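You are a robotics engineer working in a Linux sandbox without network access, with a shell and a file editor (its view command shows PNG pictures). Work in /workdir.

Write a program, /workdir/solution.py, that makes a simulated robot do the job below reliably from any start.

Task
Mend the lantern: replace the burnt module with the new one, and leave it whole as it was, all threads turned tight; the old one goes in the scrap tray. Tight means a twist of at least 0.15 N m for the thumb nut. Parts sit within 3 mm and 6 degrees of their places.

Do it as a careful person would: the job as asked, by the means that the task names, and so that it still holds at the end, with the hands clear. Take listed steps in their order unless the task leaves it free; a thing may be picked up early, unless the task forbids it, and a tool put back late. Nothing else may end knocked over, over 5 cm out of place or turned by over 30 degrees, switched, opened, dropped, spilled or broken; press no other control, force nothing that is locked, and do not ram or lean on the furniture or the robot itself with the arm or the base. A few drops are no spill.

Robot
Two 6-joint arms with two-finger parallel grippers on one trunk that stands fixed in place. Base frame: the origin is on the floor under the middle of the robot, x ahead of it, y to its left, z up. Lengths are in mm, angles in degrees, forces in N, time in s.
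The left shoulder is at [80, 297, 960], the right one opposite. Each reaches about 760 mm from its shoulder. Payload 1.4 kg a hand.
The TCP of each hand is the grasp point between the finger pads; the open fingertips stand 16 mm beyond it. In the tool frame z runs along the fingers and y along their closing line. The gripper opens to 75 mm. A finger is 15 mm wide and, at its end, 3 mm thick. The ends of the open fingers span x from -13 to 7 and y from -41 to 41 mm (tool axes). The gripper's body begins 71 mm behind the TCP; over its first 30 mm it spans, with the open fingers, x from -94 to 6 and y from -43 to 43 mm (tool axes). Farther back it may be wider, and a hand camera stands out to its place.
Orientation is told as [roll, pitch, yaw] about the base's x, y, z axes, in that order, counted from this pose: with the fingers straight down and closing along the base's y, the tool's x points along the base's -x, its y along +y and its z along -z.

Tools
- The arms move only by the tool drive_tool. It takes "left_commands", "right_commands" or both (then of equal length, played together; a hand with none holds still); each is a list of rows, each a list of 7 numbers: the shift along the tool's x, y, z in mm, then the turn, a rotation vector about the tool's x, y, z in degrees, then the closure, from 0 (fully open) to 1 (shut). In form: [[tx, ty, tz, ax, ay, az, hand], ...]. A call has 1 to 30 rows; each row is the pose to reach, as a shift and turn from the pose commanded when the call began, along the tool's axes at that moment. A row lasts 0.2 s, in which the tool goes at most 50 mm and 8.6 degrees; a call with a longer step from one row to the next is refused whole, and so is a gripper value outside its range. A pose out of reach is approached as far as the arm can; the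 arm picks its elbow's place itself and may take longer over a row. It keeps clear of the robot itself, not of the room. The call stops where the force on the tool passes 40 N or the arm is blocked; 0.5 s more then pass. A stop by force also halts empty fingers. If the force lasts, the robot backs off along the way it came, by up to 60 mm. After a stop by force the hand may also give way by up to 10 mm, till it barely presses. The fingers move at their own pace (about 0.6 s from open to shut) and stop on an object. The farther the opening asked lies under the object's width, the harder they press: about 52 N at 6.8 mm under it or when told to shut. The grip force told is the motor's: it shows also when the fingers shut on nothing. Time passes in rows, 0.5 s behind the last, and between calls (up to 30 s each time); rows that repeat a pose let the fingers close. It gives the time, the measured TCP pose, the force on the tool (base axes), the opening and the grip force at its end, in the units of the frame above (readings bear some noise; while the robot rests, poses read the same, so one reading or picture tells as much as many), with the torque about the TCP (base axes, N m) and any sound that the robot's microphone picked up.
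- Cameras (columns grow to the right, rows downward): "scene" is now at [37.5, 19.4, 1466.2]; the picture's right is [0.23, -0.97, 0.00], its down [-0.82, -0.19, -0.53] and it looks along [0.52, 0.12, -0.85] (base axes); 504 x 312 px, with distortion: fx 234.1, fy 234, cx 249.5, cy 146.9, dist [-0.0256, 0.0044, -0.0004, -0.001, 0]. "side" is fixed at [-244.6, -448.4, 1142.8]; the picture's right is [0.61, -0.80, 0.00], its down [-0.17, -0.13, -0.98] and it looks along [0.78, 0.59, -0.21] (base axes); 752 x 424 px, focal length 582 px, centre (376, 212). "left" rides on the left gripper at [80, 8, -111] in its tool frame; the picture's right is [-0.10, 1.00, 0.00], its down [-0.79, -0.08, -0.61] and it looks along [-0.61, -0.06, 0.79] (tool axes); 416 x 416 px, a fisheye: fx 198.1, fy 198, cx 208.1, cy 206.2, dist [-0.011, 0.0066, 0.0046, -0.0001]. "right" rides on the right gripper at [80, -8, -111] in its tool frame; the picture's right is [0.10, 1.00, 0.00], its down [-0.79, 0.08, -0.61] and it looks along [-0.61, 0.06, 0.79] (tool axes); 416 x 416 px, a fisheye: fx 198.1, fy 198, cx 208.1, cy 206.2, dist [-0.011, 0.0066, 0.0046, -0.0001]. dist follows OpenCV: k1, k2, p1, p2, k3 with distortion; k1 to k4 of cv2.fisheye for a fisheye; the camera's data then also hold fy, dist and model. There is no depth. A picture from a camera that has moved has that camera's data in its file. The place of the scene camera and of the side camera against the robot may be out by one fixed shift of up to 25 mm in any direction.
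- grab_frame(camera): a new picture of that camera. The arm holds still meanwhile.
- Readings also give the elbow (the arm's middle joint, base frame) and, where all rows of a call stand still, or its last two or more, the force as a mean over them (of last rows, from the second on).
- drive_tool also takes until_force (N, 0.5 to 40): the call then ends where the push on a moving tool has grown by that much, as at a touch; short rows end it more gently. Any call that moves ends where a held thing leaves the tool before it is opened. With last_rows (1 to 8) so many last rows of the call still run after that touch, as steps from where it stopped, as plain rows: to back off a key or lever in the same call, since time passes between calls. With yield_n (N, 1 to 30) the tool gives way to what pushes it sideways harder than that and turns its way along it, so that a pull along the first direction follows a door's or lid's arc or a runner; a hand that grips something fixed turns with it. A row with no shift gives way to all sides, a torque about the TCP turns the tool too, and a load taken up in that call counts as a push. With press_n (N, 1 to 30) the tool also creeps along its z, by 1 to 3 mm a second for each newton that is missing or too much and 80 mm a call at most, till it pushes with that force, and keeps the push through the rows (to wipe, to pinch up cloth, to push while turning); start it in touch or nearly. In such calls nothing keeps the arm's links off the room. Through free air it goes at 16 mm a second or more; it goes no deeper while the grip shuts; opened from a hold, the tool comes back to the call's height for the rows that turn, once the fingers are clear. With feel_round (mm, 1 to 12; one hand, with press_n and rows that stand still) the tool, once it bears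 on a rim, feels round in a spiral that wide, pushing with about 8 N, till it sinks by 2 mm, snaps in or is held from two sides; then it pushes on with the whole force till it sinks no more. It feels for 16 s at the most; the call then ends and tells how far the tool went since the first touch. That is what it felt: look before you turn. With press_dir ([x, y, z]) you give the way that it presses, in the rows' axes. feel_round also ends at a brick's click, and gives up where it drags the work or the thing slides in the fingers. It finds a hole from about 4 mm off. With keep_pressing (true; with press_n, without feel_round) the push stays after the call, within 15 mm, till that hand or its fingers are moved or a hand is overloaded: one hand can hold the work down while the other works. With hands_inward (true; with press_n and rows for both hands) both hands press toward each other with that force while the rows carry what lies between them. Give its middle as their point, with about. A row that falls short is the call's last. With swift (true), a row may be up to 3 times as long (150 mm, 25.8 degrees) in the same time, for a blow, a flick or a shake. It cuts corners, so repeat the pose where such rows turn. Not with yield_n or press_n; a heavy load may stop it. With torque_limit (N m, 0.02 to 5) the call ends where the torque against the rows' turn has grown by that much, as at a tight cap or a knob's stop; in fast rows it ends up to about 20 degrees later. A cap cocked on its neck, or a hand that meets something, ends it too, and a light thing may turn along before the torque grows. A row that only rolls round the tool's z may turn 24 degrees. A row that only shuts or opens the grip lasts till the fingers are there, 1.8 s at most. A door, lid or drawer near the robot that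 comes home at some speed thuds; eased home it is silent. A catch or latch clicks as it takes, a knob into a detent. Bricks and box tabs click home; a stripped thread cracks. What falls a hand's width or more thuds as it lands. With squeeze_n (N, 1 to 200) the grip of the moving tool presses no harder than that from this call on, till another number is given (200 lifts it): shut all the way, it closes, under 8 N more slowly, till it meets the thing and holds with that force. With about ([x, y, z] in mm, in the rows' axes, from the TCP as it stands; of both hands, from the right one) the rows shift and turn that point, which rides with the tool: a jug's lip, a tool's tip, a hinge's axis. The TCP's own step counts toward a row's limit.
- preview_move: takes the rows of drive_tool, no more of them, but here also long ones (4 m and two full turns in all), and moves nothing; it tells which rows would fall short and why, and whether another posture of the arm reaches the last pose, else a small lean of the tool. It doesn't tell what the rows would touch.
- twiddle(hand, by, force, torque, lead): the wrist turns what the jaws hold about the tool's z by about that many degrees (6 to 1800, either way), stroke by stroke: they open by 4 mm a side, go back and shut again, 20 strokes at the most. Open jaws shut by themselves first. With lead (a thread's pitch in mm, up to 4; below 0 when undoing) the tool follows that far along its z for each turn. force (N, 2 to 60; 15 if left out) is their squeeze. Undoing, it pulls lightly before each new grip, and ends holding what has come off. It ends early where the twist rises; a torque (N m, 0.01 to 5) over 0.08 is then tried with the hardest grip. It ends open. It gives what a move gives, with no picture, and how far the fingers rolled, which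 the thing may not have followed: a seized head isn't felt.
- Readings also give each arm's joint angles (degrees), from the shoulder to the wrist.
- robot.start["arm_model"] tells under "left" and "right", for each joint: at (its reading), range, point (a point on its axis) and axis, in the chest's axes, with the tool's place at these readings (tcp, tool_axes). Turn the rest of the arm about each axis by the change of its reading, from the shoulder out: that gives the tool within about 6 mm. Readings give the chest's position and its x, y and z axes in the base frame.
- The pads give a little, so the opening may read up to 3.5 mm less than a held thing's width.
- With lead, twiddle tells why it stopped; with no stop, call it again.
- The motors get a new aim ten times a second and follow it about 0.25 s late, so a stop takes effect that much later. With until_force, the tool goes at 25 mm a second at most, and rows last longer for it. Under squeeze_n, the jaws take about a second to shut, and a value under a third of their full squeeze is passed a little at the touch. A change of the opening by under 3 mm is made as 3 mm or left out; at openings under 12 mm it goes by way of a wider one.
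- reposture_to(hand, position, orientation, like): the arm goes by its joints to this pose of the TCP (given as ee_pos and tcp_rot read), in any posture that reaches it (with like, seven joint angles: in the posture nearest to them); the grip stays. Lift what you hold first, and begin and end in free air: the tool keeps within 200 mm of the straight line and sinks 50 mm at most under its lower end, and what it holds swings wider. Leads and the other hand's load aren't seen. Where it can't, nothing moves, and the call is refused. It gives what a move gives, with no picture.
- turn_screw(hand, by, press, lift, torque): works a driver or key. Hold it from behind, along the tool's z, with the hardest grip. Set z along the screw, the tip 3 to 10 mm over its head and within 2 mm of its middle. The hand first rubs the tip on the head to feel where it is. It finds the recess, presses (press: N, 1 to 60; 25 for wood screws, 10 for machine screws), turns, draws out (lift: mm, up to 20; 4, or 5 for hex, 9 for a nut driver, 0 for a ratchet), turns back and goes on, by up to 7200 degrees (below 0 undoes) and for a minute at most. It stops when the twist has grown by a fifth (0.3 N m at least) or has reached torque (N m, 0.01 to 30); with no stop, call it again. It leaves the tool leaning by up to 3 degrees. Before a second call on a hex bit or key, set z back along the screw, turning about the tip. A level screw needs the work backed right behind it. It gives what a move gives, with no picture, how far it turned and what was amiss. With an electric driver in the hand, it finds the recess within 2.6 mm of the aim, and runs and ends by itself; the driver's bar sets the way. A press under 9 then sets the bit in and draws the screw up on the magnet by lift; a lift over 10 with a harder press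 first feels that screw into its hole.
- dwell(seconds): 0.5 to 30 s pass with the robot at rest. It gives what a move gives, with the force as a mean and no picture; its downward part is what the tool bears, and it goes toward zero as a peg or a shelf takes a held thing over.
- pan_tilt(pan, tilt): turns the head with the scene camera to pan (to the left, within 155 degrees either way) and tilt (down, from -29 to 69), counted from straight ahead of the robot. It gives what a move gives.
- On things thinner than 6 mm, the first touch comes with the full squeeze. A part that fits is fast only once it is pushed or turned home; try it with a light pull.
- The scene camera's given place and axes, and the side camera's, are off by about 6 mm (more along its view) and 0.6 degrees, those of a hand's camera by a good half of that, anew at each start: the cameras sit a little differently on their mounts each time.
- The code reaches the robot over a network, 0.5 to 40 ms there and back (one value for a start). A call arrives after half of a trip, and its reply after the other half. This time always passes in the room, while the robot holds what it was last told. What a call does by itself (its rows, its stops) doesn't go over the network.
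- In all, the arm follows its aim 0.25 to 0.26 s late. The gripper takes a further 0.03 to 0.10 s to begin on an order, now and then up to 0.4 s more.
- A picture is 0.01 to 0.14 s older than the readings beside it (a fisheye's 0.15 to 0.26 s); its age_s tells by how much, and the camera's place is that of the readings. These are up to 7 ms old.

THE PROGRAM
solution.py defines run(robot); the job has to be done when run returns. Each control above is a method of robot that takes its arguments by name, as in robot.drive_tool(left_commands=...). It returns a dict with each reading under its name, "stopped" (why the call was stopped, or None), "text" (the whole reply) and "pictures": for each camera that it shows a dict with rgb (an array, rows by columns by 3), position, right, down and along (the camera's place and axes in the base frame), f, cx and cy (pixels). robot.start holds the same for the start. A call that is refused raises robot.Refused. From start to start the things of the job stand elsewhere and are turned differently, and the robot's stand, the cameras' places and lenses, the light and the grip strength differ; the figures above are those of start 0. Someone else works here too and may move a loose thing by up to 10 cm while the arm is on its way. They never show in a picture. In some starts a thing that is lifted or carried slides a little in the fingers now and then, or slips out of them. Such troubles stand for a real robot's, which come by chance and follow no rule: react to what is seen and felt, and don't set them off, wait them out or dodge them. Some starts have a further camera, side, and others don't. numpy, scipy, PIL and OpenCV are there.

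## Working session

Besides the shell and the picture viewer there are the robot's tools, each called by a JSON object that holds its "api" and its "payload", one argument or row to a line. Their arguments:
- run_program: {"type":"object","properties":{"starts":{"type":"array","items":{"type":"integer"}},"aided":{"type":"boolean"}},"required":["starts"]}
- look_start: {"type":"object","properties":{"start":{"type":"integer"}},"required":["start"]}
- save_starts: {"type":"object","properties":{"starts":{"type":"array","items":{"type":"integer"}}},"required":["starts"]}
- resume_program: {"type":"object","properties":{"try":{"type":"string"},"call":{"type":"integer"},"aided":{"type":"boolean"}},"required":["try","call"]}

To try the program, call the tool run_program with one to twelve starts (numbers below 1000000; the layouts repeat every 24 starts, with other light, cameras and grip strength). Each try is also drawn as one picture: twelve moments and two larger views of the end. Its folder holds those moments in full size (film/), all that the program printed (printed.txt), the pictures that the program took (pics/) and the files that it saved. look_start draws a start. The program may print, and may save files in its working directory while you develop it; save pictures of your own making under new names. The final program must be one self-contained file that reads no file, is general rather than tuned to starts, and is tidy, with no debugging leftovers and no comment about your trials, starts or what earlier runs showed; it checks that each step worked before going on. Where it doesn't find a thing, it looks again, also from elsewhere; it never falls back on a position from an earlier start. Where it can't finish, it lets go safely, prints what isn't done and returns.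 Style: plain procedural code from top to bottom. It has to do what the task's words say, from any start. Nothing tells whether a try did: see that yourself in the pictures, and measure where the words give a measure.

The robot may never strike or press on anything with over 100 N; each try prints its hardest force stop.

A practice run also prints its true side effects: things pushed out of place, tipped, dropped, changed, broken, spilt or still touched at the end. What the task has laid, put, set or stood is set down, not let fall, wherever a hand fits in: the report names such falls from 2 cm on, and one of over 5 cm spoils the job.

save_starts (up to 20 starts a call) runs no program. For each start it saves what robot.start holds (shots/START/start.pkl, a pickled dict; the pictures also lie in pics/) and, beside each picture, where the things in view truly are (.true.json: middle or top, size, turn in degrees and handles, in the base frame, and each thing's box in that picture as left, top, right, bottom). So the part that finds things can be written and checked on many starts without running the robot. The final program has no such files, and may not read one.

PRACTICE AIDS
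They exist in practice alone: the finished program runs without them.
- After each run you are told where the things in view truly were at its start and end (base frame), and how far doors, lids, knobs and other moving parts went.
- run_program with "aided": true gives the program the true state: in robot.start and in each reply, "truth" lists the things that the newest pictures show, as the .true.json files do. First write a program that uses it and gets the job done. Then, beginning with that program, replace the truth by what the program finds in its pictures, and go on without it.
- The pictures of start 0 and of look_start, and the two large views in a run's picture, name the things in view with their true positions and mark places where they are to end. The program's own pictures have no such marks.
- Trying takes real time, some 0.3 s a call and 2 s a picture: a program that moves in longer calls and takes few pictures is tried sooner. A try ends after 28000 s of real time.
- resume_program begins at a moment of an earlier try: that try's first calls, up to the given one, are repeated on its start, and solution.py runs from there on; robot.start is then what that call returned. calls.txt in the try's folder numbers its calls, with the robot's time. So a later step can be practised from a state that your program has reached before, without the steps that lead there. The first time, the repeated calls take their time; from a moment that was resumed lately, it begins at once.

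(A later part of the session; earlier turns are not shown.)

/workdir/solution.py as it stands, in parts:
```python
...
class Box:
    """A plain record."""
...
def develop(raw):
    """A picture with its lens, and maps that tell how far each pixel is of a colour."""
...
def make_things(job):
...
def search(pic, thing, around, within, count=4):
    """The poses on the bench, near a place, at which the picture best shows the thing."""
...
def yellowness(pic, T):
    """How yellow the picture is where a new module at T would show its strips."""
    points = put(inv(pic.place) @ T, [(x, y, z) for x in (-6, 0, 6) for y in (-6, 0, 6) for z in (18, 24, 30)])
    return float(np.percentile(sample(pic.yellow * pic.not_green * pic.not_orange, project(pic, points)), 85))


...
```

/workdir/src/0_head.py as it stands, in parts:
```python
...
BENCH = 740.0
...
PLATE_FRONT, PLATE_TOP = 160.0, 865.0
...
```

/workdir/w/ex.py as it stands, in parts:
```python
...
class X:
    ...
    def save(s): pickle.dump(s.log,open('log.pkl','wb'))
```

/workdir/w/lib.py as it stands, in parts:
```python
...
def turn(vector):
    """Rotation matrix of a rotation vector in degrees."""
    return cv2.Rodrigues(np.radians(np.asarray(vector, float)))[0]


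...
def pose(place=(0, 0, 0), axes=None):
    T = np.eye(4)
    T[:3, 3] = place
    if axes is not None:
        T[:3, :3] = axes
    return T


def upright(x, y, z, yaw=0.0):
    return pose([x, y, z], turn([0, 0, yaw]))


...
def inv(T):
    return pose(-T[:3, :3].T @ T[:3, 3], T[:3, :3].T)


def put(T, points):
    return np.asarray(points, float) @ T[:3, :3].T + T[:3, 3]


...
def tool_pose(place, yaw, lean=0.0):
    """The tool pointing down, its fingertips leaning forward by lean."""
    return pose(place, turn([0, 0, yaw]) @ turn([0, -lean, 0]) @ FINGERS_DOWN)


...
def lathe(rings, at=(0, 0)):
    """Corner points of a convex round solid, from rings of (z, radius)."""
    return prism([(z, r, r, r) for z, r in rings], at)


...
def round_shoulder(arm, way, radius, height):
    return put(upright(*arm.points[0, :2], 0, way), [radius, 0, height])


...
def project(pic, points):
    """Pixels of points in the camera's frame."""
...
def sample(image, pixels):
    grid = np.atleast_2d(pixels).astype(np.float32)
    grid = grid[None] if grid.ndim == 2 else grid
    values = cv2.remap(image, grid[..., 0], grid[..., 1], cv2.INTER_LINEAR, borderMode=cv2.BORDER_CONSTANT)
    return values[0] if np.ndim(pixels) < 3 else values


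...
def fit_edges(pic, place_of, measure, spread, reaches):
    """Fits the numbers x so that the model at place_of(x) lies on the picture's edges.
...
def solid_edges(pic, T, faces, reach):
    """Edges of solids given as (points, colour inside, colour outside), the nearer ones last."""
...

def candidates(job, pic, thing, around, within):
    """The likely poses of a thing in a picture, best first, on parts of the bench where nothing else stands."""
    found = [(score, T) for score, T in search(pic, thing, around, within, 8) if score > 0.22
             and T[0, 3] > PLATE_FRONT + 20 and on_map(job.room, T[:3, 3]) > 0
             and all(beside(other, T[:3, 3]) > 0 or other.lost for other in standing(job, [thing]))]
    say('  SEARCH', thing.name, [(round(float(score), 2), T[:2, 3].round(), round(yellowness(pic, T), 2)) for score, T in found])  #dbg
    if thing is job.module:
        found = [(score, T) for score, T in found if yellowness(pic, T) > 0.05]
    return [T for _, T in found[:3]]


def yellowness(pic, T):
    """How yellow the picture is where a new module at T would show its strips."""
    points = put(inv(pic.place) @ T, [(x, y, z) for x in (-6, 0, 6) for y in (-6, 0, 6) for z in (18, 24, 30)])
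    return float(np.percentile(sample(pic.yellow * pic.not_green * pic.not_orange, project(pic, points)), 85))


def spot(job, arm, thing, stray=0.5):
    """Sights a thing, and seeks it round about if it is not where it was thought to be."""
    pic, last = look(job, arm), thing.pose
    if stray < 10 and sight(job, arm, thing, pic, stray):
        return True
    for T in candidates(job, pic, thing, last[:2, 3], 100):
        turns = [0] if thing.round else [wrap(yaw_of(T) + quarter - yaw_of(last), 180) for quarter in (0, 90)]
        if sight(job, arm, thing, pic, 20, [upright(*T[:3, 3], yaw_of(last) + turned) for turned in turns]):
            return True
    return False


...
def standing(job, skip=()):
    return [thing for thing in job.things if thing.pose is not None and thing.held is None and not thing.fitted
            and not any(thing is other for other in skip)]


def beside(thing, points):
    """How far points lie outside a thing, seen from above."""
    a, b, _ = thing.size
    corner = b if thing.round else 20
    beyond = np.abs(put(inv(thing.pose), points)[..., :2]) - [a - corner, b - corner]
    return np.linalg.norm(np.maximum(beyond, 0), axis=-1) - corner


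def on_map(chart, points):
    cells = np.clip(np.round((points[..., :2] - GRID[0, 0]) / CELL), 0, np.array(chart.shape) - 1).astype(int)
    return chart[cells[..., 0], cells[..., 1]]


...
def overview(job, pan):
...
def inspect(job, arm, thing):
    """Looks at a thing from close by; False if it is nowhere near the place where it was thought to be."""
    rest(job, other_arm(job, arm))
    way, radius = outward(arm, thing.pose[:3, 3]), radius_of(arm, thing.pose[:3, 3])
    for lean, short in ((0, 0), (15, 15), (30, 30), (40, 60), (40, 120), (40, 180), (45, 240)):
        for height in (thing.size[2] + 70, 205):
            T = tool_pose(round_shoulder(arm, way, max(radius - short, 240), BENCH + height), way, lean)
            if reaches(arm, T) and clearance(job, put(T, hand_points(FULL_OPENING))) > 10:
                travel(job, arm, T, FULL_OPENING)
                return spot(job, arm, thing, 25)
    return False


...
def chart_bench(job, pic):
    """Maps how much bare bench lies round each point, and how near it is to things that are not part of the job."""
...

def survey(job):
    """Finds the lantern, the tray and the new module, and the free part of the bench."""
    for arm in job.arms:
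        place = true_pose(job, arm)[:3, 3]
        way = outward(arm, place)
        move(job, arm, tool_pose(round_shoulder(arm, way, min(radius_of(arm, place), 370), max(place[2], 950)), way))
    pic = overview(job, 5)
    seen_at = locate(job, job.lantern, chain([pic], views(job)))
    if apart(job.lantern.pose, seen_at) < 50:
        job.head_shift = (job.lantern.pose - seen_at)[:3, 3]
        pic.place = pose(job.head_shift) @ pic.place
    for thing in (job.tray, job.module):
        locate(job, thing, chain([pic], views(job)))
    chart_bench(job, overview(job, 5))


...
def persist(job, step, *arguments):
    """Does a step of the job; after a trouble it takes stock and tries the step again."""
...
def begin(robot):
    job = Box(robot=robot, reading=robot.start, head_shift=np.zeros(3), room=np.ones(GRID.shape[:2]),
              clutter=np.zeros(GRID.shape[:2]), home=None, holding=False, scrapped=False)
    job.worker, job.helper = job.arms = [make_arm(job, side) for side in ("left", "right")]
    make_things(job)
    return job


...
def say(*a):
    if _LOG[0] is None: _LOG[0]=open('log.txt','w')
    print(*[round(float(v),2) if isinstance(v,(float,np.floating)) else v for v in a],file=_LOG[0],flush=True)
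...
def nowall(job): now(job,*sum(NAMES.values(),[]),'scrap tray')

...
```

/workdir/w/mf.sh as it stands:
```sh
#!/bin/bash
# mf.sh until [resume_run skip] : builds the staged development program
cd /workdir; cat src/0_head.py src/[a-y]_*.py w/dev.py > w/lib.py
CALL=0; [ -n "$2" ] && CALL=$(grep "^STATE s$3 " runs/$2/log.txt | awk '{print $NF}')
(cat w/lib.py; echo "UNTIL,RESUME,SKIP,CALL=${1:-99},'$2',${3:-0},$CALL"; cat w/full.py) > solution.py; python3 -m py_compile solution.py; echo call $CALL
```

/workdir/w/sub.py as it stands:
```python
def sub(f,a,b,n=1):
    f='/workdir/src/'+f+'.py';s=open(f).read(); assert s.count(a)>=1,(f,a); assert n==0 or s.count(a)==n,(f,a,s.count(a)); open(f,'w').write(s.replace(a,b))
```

View /workdir/w/a.png

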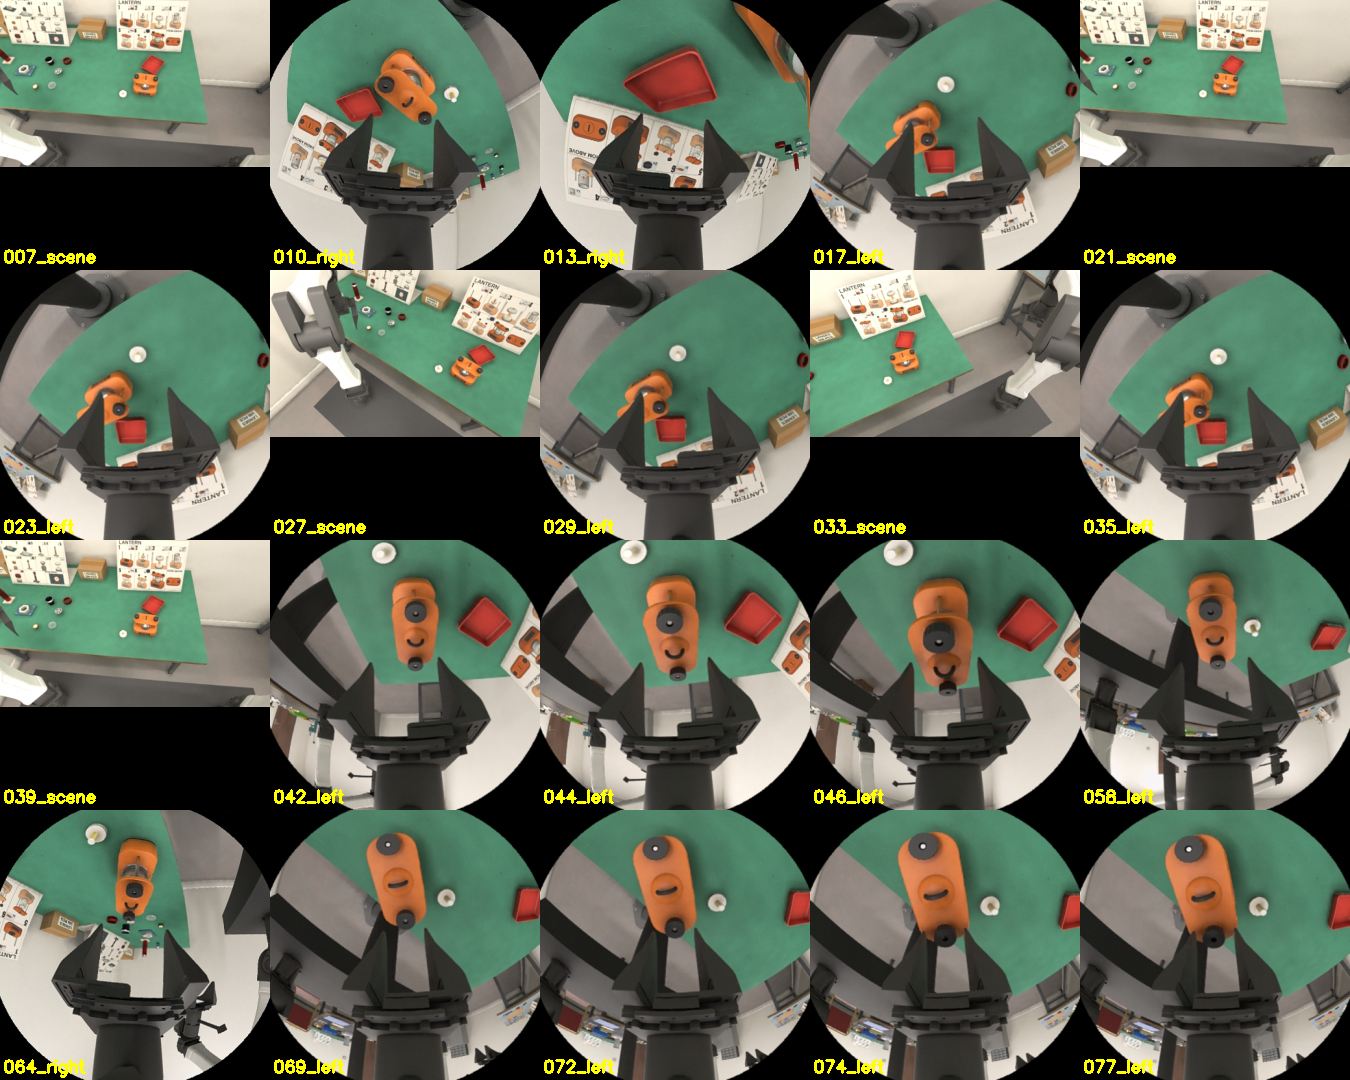

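```bash
cd /workdir; grep "pan_tilt" runs/055_start233/calls.txt | awk '{printf "%s@%s ", $1,$2}'; echo; ls runs/055_start233/pics | grep scene.png | tr '\n' ' '; echo; cat > w/t22.py <<'E'
import sys,json,glob,numpy as np,cv2
sys.path.insert(0,'/workdir')
import importlib.util
sp=importlib.util.spec_from_file_location('S','/workdir/solution.py');S=importlib.util.module_from_spec(sp);sp.loader.exec_module(S)
np.set_printoptions(precision=2,suppress=True)
def load(f):
    raw=json.load(open(f[:-4]+'.json'));raw['rgb']=cv2.imread(f)[...,::-1].copy();return raw
job=S.Box();S.make_things(job)
if __name__=='__main__':
    d=sys.argv[1];at=np.array(sys.argv[2].split(','),float)
    for n in sys.argv[3:]:
        for f in glob.glob(f'/workdir/runs/{d}/pics/{n}_*.png'):
            pic=S.develop(load(f))
            c=S.search(pic,job.module,at,100,2)
            cam=pic.place[:3,3];off=np.degrees(np.arctan2(np.linalg.norm(cam[:2]-at),cam[2]-765))
            print(f.split('/')[-1],'view %.0f deg off vertical'%off,[(round(float(s),2),T[:2,3].round(),round(S.yellowness(pic,T),3)) for s,T in c])
E
python3 w/t22.py 055_start233 411,108 007 010 017 023 029 035 058 069
```

```text
5@11.5 15@50.1 20@59.6 25@69.6 30@79.2 237@453.2 242@462.9 247@473.2 270@512.5 275@522.0 
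000_scene.png 007_scene.png 021_scene.png 027_scene.png 033_scene.png 039_scene.png 275_scene.png 280_scene.png 285_scene.png 309_scene.png 314_scene.png 
007_scene.png view 29 deg off vertical [(0.65, array([405.,  96.]), 0.074), (0.1, array([528.,  25.]), 0.064)]
010_right.png view 39 deg off vertical [(0.73, array([413., 118.]), 0.139), (0.17, array([285., 257.]), 0.02)]
017_left.png view 16 deg off vertical [(0.6, array([412.,  99.]), 0.047), (0.16, array([279.,  -7.]), 0.02)]
023_left.png view 15 deg off vertical [(0.59, array([412.,  99.]), 0.044), (0.15, array([279.,   2.]), 0.019)]
029_left.png view 15 deg off vertical [(0.6, array([413., 100.]), 0.041), (0.16, array([279.,   6.]), 0.02)]
035_left.png view 16 deg off vertical [(0.57, array([415.,  99.]), 0.04), (0.16, array([279.,  -4.]), 0.018)]
058_left.png view 42 deg off vertical [(0.7, array([402., 102.]), 0.141), (0.17, array([289., -27.]), 0.02)]
069_left.png view 26 deg off vertical [(0.61, array([405.,  99.]), 0.077), (0.13, array([287.,  75.]), 0.017)]
```

```bash
cd /workdir; cat > w/t23.py <<'E'
import sys,glob,json,pickle,os,numpy as np,cv2
sys.path.insert(0,'/workdir/w')
from t22 import S,job,load
from multiprocessing import Pool
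# true module places by layout
LAY={}
for d in glob.glob('/workdir/shots/*'):
    f=d+'/pics/000_scene.true.json'
    for g in glob.glob(d+'/pics/*.true.json'):
        J=json.load(open(g));J=J if isinstance(J,list) else J.get('things',J)
        for t in J:
            if t['name']=='new module' and 'centre' in t: LAY[int(os.path.basename(d))%24]=np.array(t['centre'][:2])
def measures(pic,T):
    cam=S.inv(pic.place)@T
    P=S.project(pic,S.put(cam,[(x,y,z) for x in (-6,0,6) for y in (-6,0,6) for z in (18,24,30)]))
    Y=pic.yellow*pic.not_green*pic.not_orange
    old=np.percentile(S.sample(Y,P),85)
    post=S.sample(Y,S.project(pic,S.put(cam,S.lathe([(z,7) for z in (14,20,26,32)]))))
    disc=S.sample(pic.yellow,S.project(pic,S.put(cam,S.lathe([(11,14)]))))
    v=S.inv(cam)[:3,3]-[0,0,25]
    return old,np.percentile(post,95),np.percentile(post,95)-np.median(disc),np.degrees(np.arctan2(np.hypot(*v[:2]),v[2]))
def work(d):
    cv2.setNumThreads(1);s=int(d.split('start')[1]);out=[]
    if s%24 not in LAY: return out
    fs=[f for f in sorted(glob.glob(d+'/pics/*.png')) if not os.path.basename(f).startswith('000')][:7]
    for f in fs:
        pic=S.develop(load(f));scene='scene' in f
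        if not scene:
            if np.linalg.norm(pic.place[:2,3]-LAY[s%24])>260: continue
        for sc,T in S.search(pic,job.module,np.array([500,50]) if scene else LAY[s%24],400 if scene else 100,8):
            if sc>0.22: out.append((s,scene,np.linalg.norm(T[:2,3]-LAY[s%24])<30,sc,*measures(pic,T),*T[:2,3]))
    return out
if __name__=='__main__':
    print(len(LAY))
    ds=sorted(sum((glob.glob(f'/workdir/runs/{r}_start*') for r in ('046','047','048','049','054','055')),[]))
    R=np.array(sum(Pool(4).map(work,ds),[]),float);np.save('/workdir/w/yel.npy',R)
E
time python3 w/t23.py; python3 - <<'E'
import numpy as np
np.set_printoptions(precision=3,suppress=True,linewidth=170)
R=np.load('/workdir/w/yel.npy')
for scene in (1,0):
  for true in (1,0):
    for lo,hi in ((0,19),(19,28),(28,90)):
        m=(R[:,1]==scene)&(R[:,2]==true)&(R[:,7]>=lo)&(R[:,7]<hi)
        if m.sum(): print('scene' if scene else 'hand ','true ' if true else 'false',(lo,hi),m.sum(),*[f'{n} {np.percentile(R[m,c],[0,5,50,95,100])}' for n,c in (('sc',3),('old',4),('rel',6))])
E
```

```text
24
scene true  (19, 28) 37 sc [0.6   0.607 0.661 0.683 0.683] old [0.042 0.048 0.065 0.08  0.094] rel [0.036 0.042 0.057 0.072 0.075]
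scene true  (28, 90) 106 sc [0.408 0.565 0.663 0.737 0.749] old [0.044 0.059 0.089 0.121 0.134] rel [0.041 0.046 0.078 0.105 0.118]
scene false (28, 90) 842 sc [0.22  0.236 0.299 0.433 0.64 ] old [-0.018 -0.002  0.024  0.054  0.154] rel [-0.002  0.001  0.005  0.116  0.242]
hand  true  (0, 19) 23 sc [0.267 0.348 0.656 0.698 0.713] old [0.027 0.029 0.048 0.067 0.069] rel [0.03  0.041 0.067 0.084 0.086]
hand  true  (19, 28) 39 sc [0.591 0.649 0.702 0.739 0.74 ] old [0.049 0.053 0.091 0.133 0.144] rel [0.068 0.094 0.119 0.143 0.152]
hand  true  (28, 90) 115 sc [0.287 0.381 0.742 0.829 0.857] old [0.04  0.091 0.151 0.224 0.273] rel [0.007 0.057 0.161 0.228 0.268]
hand  false (19, 28) 1 sc [0.231 0.231 0.231 0.231 0.231] old [0.029 0.029 0.029 0.029 0.029] rel [0.002 0.002 0.002 0.002 0.002]
hand  false (28, 90) 64 sc [0.221 0.227 0.262 0.574 0.676] old [0.011 0.016 0.029 0.122 0.19 ] rel [-0.     0.001  0.06   0.137  0.222]
real	0m33.014s
user	1m2.438s
sys	0m0.607s
```

```bash
cd /workdir; python3 - <<'E'
import numpy as np
np.set_printoptions(precision=3,suppress=True,linewidth=170)
R=np.load('/workdir/w/yel.npy')
print('cols: start scene true score old post rel angle x y')
F=R[R[:,2]==0];T=R[R[:,2]==1]
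print(F[F[:,3]>0.47][:,[0,1,3,4,6,7,8,9]].round(3)[:30])
for name,rule in (('old>.05',lambda A:A[:,4]>0.05),('rel>.025',lambda A:A[:,6]>0.025),('rel>.025 & sc>.35',lambda A:(A[:,6]>0.025)&(A[:,3]>.35)),('rel>.025 & sc>.45',lambda A:(A[:,6]>0.025)&(A[:,3]>.45)),('rel>.02',lambda A:A[:,6]>0.02)):
    print(name,'true kept %d/%d'%(rule(T).sum(),len(T)),'false kept %d/%d'%(rule(F).sum(),len(F)))
print(T[(T[:,6]<0.035)|(T[:,3]<0.45)][:,[0,1,3,4,6,7,8,9]])
print('false with rel .012-.04',((F[:,6]>.012)&(F[:,6]<.04)).sum(), 'their scores', np.percentile(F[(F[:,6]>.012)&(F[:,6]<.04),3],[50,100]))
E
```

```text
cols: start scene true score old post rel angle x y
[[  57.       0.       0.676    0.19     0.222   40.729  477.327    1.625]
 [  71.       1.       0.505    0.036    0.012   52.674  907.738  316.982]
 [  71.       1.       0.502    0.123    0.204   46.595  721.323  303.396]
 [  71.       1.       0.474    0.019    0.131   54.728  914.53   478.116]
 [  71.       1.       0.503    0.099    0.203   46.595  721.323  303.396]
 [  71.       1.       0.491    0.037    0.016   52.674  907.738  316.982]
 [  71.       1.       0.488    0.02     0.146   54.728  914.53   478.116]
 [  95.       1.       0.59     0.052    0.057   29.039  294.946 -287.742]
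 [  95.       1.       0.568    0.01     0.005   52.423  894.946  328.602]
 [  95.       1.       0.545    0.048    0.151   46.369  711.29   312.258]
 [  95.       1.       0.476    0.009    0.124   54.546  903.118  485.806]
 [  95.       1.       0.595    0.052    0.059   29.039  294.946 -287.742]
 [  95.       1.       0.569    0.01     0.005   52.423  894.946  328.602]
 [  95.       1.       0.545    0.05     0.149   46.369  711.29   312.258]
 [  95.       1.       0.507    0.001    0.116   54.239  894.946  477.634]
 [  95.       1.       0.64     0.084    0.084   31.303  287.083 -287.639]
 [  95.       1.       0.579    0.009    0.002   52.296  887.083  337.083]
 [  95.       1.       0.498    0.002    0.119   54.196  895.323  486.527]
 [  95.       1.       0.484    0.046    0.13    46.424  711.805  320.602]
 [  98.       0.       0.594    0.123    0.14    45.405  424.386   -6.139]
 [  98.       0.       0.512    0.164    0.189   36.17   409.629  -24.091]
 [  98.       0.       0.579    0.115    0.098   32.189  402.687  -33.289]
 [ 213.       1.       0.475    0.021    0.008   40.712  435.379  464.888]
 [ 213.       1.       0.471    0.021    0.01    40.712  435.379  464.888]
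 [ 213.       1.       0.496    0.02     0.007   39.545  429.213  465.437]
 [ 213.       1.       0.477    0.021    0.006   40.709  435.379  464.888]
 [ 215.       1.       0.483    0.145    0.209   46.637  727.472  290.946]
 [ 215.       1.       0.47     0.054    0.01    52.916  920.736  303.368]
 [ 215.       1.       0.485    0.146    0.205   46.636  727.472  290.945]
 [ 218.       0.       0.545    0.135    0.172   34.061  408.04   -18.675]]
old>.05 true kept 297/320 false kept 58/907
rel>.025 true kept 316/320 false kept 240/907
rel>.025 & sc>.35 true kept 312/320 false kept 36/907
rel>.025 & sc>.45 true kept 301/320 false kept 23/907
rel>.02 true kept 318/320 false kept 258/907
[[ 40.      0.      0.429   0.237   0.221  61.704 717.932 133.599]
 [ 44.      0.      0.433   0.181   0.167  45.862 355.758 -35.954]
 [ 57.      0.      0.357   0.106   0.058  36.919 456.162 -25.838]
 [ 61.      0.      0.332   0.04    0.042   7.957 366.753 182.926]
 [100.      1.      0.415   0.075   0.044  33.661 503.366  74.713]
 [100.      1.      0.409   0.075   0.043  33.658 503.372  74.72 ]
 [100.      0.      0.455   0.041   0.022  36.559 514.314  75.712]
 [ 96.      0.      0.449   0.138   0.124  38.817 555.535 150.535]
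 [ 96.      0.      0.303   0.057   0.044  41.506 556.847 151.847]
 [201.      0.      0.32    0.095   0.007  36.832 456.07  -22.295]
 [205.      0.      0.267   0.042   0.03    8.246 379.185 177.321]
 [216.      0.      0.391   0.137   0.111  37.975 555.406 154.358]
 [216.      0.      0.31    0.081   0.065  40.372 556.857 155.624]
 [220.      1.      0.408   0.064   0.046  34.065 509.27   82.978]
 [220.      1.      0.416   0.061   0.044  34.065 509.27   82.978]
 [220.      0.      0.432   0.065   0.054  36.969 513.998  71.938]
 [220.      0.      0.287   0.04    0.024  39.886 514.122  72.837]
 [224.      0.      0.431   0.206   0.207  44.206 517.185 220.185]
 [225.      0.      0.337   0.101   0.017  37.33  456.81  -28.88 ]]
false with rel .012-.04 88 their scores [0.283 0.491]
```

```bash
cd /workdir; python3 - <<'E'
import numpy as np,glob,cv2
R=np.load('/workdir/w/yel.npy');F=R[R[:,2]==0];T=R[R[:,2]==1]
for s in (.26,.3,.33,.35):
    rule=lambda A:(A[:,6]>0.025)&(A[:,3]>s);print(s,rule(T).sum(),len(T),rule(F).sum(),rule(F[F[:,1]==1]).sum())
fs=[f for f in sorted(glob.glob('/workdir/runs/055_start233/pics/*.png')) if 262<=int(f.split('/')[-1][:3])<=325 and 'scene' not in f][:15]
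tiles=[]
for f in fs:
    im=cv2.imread(f)[:290,40:380];t=cv2.resize(im,(250,213),interpolation=cv2.INTER_AREA)
    cv2.putText(t,f.split('/')[-1][:-4],(3,206),0,0.55,(0,255,255),2);tiles.append(t)
while len(tiles)%5: tiles.append(np.zeros_like(tiles[0]))
cv2.imwrite('/workdir/w/a.png',np.vstack([np.hstack(tiles[i:i+5]) for i in range(0,len(tiles),5)]))
E
```

```text
0.26 316 320 174 154
0.3 315 320 86 80
0.33 313 320 43 37
0.35 312 320 36 30
```

View /workdir/w/a.png

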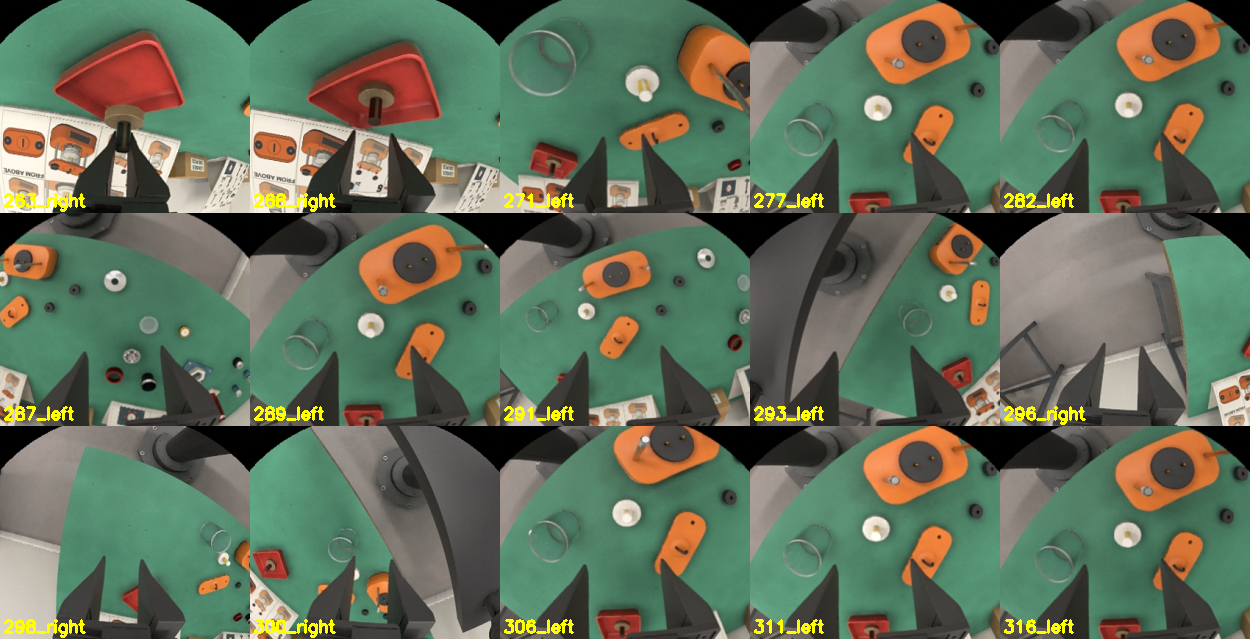

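```bash
cd /workdir; python3 w/t22.py 055_start233 411,108 271 277 291 293 298 306 316 | cut -c1-170; ls runs/055_start233/pics | grep png | awk -F_ '$1>=316&&$1<=335' | tr '\n' ' '; cat > w/t24.py <<'E'
import sys,numpy as np,cv2
sys.path.insert(0,'/workdir/w')
from t22 import S,job,load
ims=[]
for n in ('271_left','316_left'):
    pic=S.develop(load(f'/workdir/runs/055_start233/pics/{n}.png'))
    sc,T=S.search(pic,job.module,np.array([411,108]),100,1)[0]
    for off in (0,4,8):
        start=S.inv(pic.place)@T@S.upright(off,0,0)
        fit=S.fit_edges(pic,lambda x:start@S.pose(x[:3],S.turn(x[3:])),lambda T,r:S.solid_edges(pic,T,job.module.faces,r),np.diag([5,5,2,1,1,1.])**2,(12,7,4,2.5))
        print(n,'offset',off,'support',round(fit.support),fit.x.round(1))
    c=S.project(pic,S.put(fit.T,[0,0,15]))
    for a in (pic.rgb,np.dstack([pic.grey*255]*3)):
        ims.append(cv2.resize(cv2.getRectSubPix(a.astype(np.float32),(80,80),tuple(map(float,c))),(240,240),interpolation=cv2.INTER_CUBIC))
cv2.imwrite('/workdir/w/a.png',np.hstack(ims).clip(0,255)[...,::-1])
E
python3 w/t24.py
```

```text
271_left.png view 36 deg off vertical [(0.69, array([407., 112.]), 0.185)]
277_left.png view 25 deg off vertical [(0.71, array([407., 109.]), 0.094), (0.14, array([262.,   6.]), 0.017)]
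291_left.png view 25 deg off vertical [(0.6, array([403., 110.]), 0.068), (0.2, array([350., 139.]), 0.041)]
293_left.png view 31 deg off vertical [(0.68, array([412., 101.]), 0.114), (0.16, array([404., 190.]), 0.071)]
298_right.png view 48 deg off vertical [(0.73, array([406., 118.]), 0.175), (0.19, array([287., 137.]), 0.019)]
306_left.png view 16 deg off vertical [(0.64, array([406., 110.]), 0.058), (0.13, array([262., -13.]), 0.015)]
316_left.png view 25 deg off vertical [(0.68, array([407., 106.]), 0.086), (0.14, array([262.,  14.]), 0.017)]
316_left.png 318_left.png 320_left.png 322_left.png 324_left.png 328_left.png 330_left.png 332_left.png 334_left.png 271_left offset 0 support 55 [-1.8 -1.5  1.9  0.3 -1.6  0. ]
271_left offset 4 support 55 [-5.8 -1.5  1.9  0.3 -1.6  0. ]
271_left offset 8 support 55 [-9.7 -1.5  1.8  0.3 -1.6  0. ]
316_left offset 0 support 35 [ 0.8  0.1 -1.1 -0.8 -1.2 -0. ]
316_left offset 4 support 35 [-3.1  0.1 -1.2 -0.8 -1.2  0. ]
316_left offset 8 support 35 [-7.   0.1 -1.3 -0.8 -1.2  0. ][ WARN:0@0.682] global loadsave.cpp:1063 imwrite_ Unsupported depth image for selected encoder is fallbacked to CV_8U.
```

```bash
cd /workdir; w/mf.sh 9; sync
```

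```text
call 0
```

{"api": "run_program", "payload": {
  "starts": [233],
  "aided": true
}}

```text
start 233: the program ran to its end; ended at 452 s after 261 calls; force stops 0; side effects: none; picture: runs/056_start233/film.png
truly, at the start (base frame, mm): lantern base middle [449.0, -9.0, 804.0], turned -95.0 degrees; new module middle [411.0, 108.0, 760.0], turned -164.0 degrees; cone reflector middle [449.0, -9.0, 811.0], turned -95.0 degrees; lantern globe middle [449.0, -9.0, 818.0], turned -95.0 degrees; lantern hood middle [449.0, -9.0, 860.0], turned -95.0 degrees; thumb nut middle [453.0, 37.0, 863.0], turned -95.0 degrees; thumb nut middle [445.0, -56.0, 863.0], turned -95.0 degrees; burnt module middle [449.0, -9.0, 812.0], turned -95.0 degrees; scrap tray top [618.0, -51.0, 744.0], turned 149.0 degrees; scrap tray middle [618.0, -51.0, 753.0], turned 149.0 degrees
truly, at the end (base frame, mm): lantern base middle [336.0, 185.0, 804.0], turned -44.0 degrees; new module middle [336.0, 185.0, 812.0], turned 138.0 degrees; cone reflector middle [332.0, 15.0, 748.0], turned -43.0 degrees; lantern globe middle [431.0, 364.0, 772.0], turned 12.0 degrees; lantern hood middle [478.0, 166.0, 756.0], turned -50.0 degrees; thumb nut middle [427.0, 263.0, 747.0], turned 33.0 degrees; thumb nut middle [352.0, 308.0, 747.0], turned 3.0 degrees; burnt module middle [623.0, -47.0, 764.0], turned -58.0 degrees; scrap tray top [618.0, -51.0, 744.0], turned 149.0 degrees; round lens middle [435.0, 520.0, 745.0], turned -90.0 degrees; scrap tray middle [618.0, -51.0, 753.0], turned 149.0 degrees; torch bezel middle [615.0, 490.0, 750.0], turned -90.0 degrees
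```

```bash
cd /workdir; cp w/final_v2.py solution.py; sync; grep "^STEP\|new module\|TROUBLE\|SEE .* lantern.*dW" runs/056_start233/log.txt | awk '/^STEP 2/{f=1} /^STEP 9/{f=0} !f' | cut -c1-215 | head -34
```

```text
STEP 1 survey [] t 0.0
  SEE 8 lantern rms 0.23 sup 156 / 262 dq [ 0.2  -0.14  0.31  1.19  1.18 -0.32] dW [-13.33   2.86   5.21] -> [445.8 -14.3] 85.2
  SEARCH new module [(0.68, array([408., 101.]), 0.07), (0.43, array([527., 501.]), 0.03), (0.39, array([427., 501.]), 0.0), (0.37, array([ 765., -223.]), 0.03), (0.3, array([753., 170.]), 0.03), (0.3, array([708., 
  SEARCH new module [(0.62, array([415., 102.]), 0.05)]
  SEE 13 new module rms 0.39 sup 30 / 56 dq [-0.06  0.06 -0.58 -1.76 -0.11  0.  ] dW [14.68 -9.85 -4.54] -> [429.8  91.6] -4.5
STEP 9 refit ['new module'] t 416.2
  SEE 238 new module rms 0.88 sup 1 / 79 dq [-0.09 -0.01 -0.35 -0.16  0.07  0.16] dW [-5.7   2.77 -0.02] -> [423.7  93.4] 10.2
  SEARCH new module [(0.75, array([413., 121.]), 0.17)]
  SEE 238 new module rms 0.35 sup 49 / 79 dq [-0.01 -0.38 -0.1   0.3  -0.17 -0.33] dW [ 1.09 -0.72 -6.48] -> [414. 120.] 3.8
  SEE 240 new module rms 0.31 sup 52 / 76 dq [ 0.   -0.1  -0.01  0.18 -0.1  -0.15] dW [-0.38  0.12  1.46] -> [413.6 120. ] 19.2
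  SEE 242 new module rms 0.29 sup 60 / 84 dq [-0.06 -0.11  0.06  0.19  0.04 -0.09] dW [ 0.35  0.11 -0.36] -> [413.9 120.2] 15.8
  SEE 244 new module rms 0.31 sup 68 / 94 dq [ 0.01 -0.16  0.01 -0.02  0.09 -0.01] dW [0.09 0.31 1.63] -> [413.9 120.5] 17.7
  HELD 248 new module rms 0.27 sup 48 / 94 dx [-0.85 -0.08 -1.43 -0.02 -0.09  0.01] at [11.9 -0.1 31.2] tilt 19.9
  HELD 250 new module rms 0.24 sup 49 / 96 dx [ 0.2   0.15 -1.74 -0.06  1.61  0.06] at [13.   0.1 29.1] tilt 21.5
  SEE 250 lantern rms 0.15 sup 141 / 216 dq [ 0.03  0.08  0.32 -0.3  -0.   -0.12] dW [ 4.2   0.9  -0.48] -> [332.8 196.6] 138.2
  HELD 252 new module rms 0.23 sup 44 / 96 dx [ 0.05 -0.   -0.19 -0.02  0.45  0.03] at [13.2  0.1 28.9] tilt 22.0
  SEE 252 lantern rms 0.23 sup 133 / 254 dq [-0.06 -0.12 -0.04  0.18 -0.18  0.12] dW [-0.17  0.81  0.01] -> [332.3 195.9] 138.2
  HELD 254 new module rms 0.2 sup 47 / 96 dx [ 0.01  0.01 -0.01 -0.01  0.03  0.01] at [13.3  0.2 28.8] tilt 22.0
  SEE 254 lantern rms 0.2 sup 147 / 273 dq [-0.05 -0.02  0.16 -0.2  -0.1  -0.06] dW [-1.   -0.02 -0.09] -> [333.1 195.2] 138.1
  HELD 256 new module rms 0.2 sup 46 / 96 dx [ 0.   -0.01  0.01 -0.01  0.01  0.01] at [13.3  0.1 28.9] tilt 22.0
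  SEE 256 lantern rms 0.16 sup 151 / 284 dq [ 0.02 -0.06  0.08 -0.2   0.01 -0.08] dW [-0.69 -0.39 -0.1 ] -> [333.9 195.1] 138.0
  HELD 258 new module rms 0.22 sup 46 / 96 dx [ 0.04 -0.01  0.04 -0.    0.04  0.01] at [13.3  0.1 28.9] tilt 22.1
  SEE 258 lantern rms 0.18 sup 147 / 287 dq [-0.02 -0.03  0.02 -0.07 -0.01 -0.02] dW [-0.44  0.09 -0.  ] -> [334.2 194.7] 138.0
  SEE 261 lantern rms 0.2 sup 132 / 223 dq [ 0.    0.02  0.07 -0.03  0.01  0.01] dW [1.62 0.12 0.04] -> [332.9 195.7] 138.0
```

```bash
cd /workdir; cat > w/t25.py <<'E'
import re,sys,glob,numpy as np
rows=[]
for d in sorted(sum((glob.glob(f'runs/{r}_start*') for r in sys.argv[1:]),[])):
    L=open(d+'/log.txt').read();seg=L[:L.index('STATE s1')] if 'STATE s1' in L else None
    if not seg: continue
    now=re.findall(r'NOW (.*)',seg)[-1]
    tm=[m for m in re.findall(r'module (-?\d+),(-?\d+),760',now)];tl=re.findall(r'n base (-?\d+),(-?\d+)',now)
    see=lambda n:np.array(re.findall(r'SEE \d+ %s .*-> \[(.*?)\]'%n,seg)[-1].split(),float)
    head=re.findall(r'SEARCH new module \[\(([\d.]+), array\(\[(.*?)\]',seg)
    if not tm or not tl or not head: continue
    t=np.array(tm[0],float);l=np.array(tl[0],float);h=np.array(head[0][1].replace(',',' ').split(),float)
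    rows.append((int(d.split('start')[1]),np.linalg.norm(see('new module')-t),np.linalg.norm(h-t),np.linalg.norm(see('lantern')-l),np.linalg.norm(see('new module')-t-see('lantern')+l),np.linalg.norm(h-t-see('lantern')+l),len(re.findall('SEARCH new module',seg))))
R=np.array(rows);np.set_printoptions(precision=0,suppress=True,linewidth=160)
print(len(R),'percentiles 50,90,100')
for i,n in enumerate(('module by hand','module by head','lantern','hand rel. lantern','head rel. lantern')): print(n,np.percentile(R[:,i+1],[50,90,100]))
print(R[(R[:,1]>16)|(R[:,2]>18)|(R[:,6]>2)])
E
python3 w/t25.py 046 047 048 056
```

```text
35 percentiles 50,90,100
module by hand [ 9. 21. 36.]
module by head [  9.  20. 873.]
lantern [ 7. 16. 49.]
hand rel. lantern [ 7. 21. 55.]
head rel. lantern [  6.  10. 876.]
[[ 39.  21.  20.  14.   8.  10.   2.]
 [ 40.  11.  19.  16.   5.   3.   2.]
 [ 44.   6.  18.  49.  55.  33.   2.]
 [ 46.  17.  12.  13.   4.   4.   2.]
 [ 40.  10.  19.  16.   6.   4.   2.]
 [ 70.  16.  19.  12.   5.   8.   2.]
 [ 90.  17.   6.   4.  14.   9.   2.]
 [104.   9.   9.   7.  15.   7.   5.]
 [106.   5.  20.  14.  10.  10.   2.]
 [ 65.  21.   9.   6.  20.   3.   6.]
 [ 95.   4. 873.   3.   1. 876.  11.]
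 [ 97.  32.   3.   8.  25.   5.   2.]
 [ 98.  36.  31.  34.   5.   6.   2.]
 [233.  25.   8.   6.  25.   2.   2.]]
```

```bash
cd /workdir; cp -r src w/src_v2; cd w; python3 - <<'E'
from sub import sub
s=open('../src/d_see.py').read()
a=s.index('def candidates(');b=s.index('def spot(')
new='''def candidates(job, pic, thing, around, within):
    """The likely poses of a thing in a picture, best first, where no other thing of the job stands.

    The lantern's parts look much like other small things, so they count only where the bench was bare at first.
    """
    unmistakable = thing in (job.lantern, job.tray, job.module)
    found = [(score, T) for score, T in search(pic, thing, around, within, 8) if score > 0.22
             and T[0, 3] > PLATE_FRONT + 20 and (unmistakable or on_map(job.room, T[:3, 3]) > 0)
             and all(beside(other, T[:3, 3]) > 0 or other.lost for other in standing(job, [thing]))]
    say('  SEARCH', thing.name, [(round(float(score), 2), T[:2, 3].round(), round(yellowness(pic, T), 2)) for score, T in found])  #dbg
    if thing is job.module:
        found = [(score, T) for score, T in found if score > 0.33 and yellowness(pic, T) > 0.025]
    return [T for _, T in found[:3]]


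def yellowness(pic, T):
    """How much yellower the picture is where a new module at T would show its strips than on its white disc."""
    strips, disc = (project(pic, put(inv(pic.place) @ T, lathe(rings)))
                    for rings in ([(z, 7) for z in (14, 20, 26, 32)], [(11, 14)]))
    yellow = np.percentile(sample(pic.yellow * pic.not_green * pic.not_orange, strips), 95)
    return float(yellow - np.median(sample(pic.yellow, disc)))


'''
open('../src/d_see.py','w').write(s[:a]+new+s[b:])
sub('e_plan','''    """Looks at a thing from close by; False if it is nowhere near the place where it was thought to be."""''',
'''    """Looks at a thing from close by and at a slant; False if it is nowhere near where it was thought to be."""''')
sub('e_plan','''            T = tool_pose(round_shoulder(arm, way, max(radius - short, 240), BENCH + height), way, lean)
''','''            back = max(short, 0.6 * (height - thing.size[2] - 70))
            T = tool_pose(round_shoulder(arm, way, max(radius - back, 240), BENCH + height), way, lean)
''')
sub('e_plan','''def survey(job):''','''def cross_check(job, pic):
    """Lines the head's picture up with the things' places; one that is still far out takes its place from there."""
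    shown = [(thing, (thing.pose - T)[:3, 3]) for thing in standing(job)
             for T in candidates(job, pic, thing, thing.pose[:2, 3], 100)[:1]]
    say('  CROSS', [(thing.name, gap[:2].round(), thing.pose[:2, 3].round()) for thing, gap in shown])  #dbg
    if len(shown) > 2:
        shift = np.median([gap for _, gap in shown], 0)
        job.head_shift, pic.place = job.head_shift + shift, pose(shift) @ pic.place
        for thing, gap in shown:
            if np.linalg.norm(gap - shift) > 10 + thing.size[0] / 5:
                thing.pose, thing.seen_by = pose(shift - gap) @ thing.pose, None
    say('  CROSSED', [(thing.name, thing.pose[:2, 3].round()) for thing in standing(job)])  #dbg


def survey(job):''')
sub('e_plan','''    chart_bench(job, overview(job, 5))
''','''    pic = overview(job, 5)
    cross_check(job, pic)
    chart_bench(job, pic)
''')
E
cd ..; cat > w/full1.py <<'E'
import io,contextlib
def troubled(job,e): say("TROUBLE",repr(e))
def run(robot):
    job=begin(robot);persist(job,survey);nowall(job);say('END',job.reading['t'])
E
cat src/0_head.py src/[a-y]_*.py w/dev.py > w/lib.py; cat w/lib.py w/full1.py > solution.py; python3 -m py_compile solution.py; sync
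```

```text
(no output)
```

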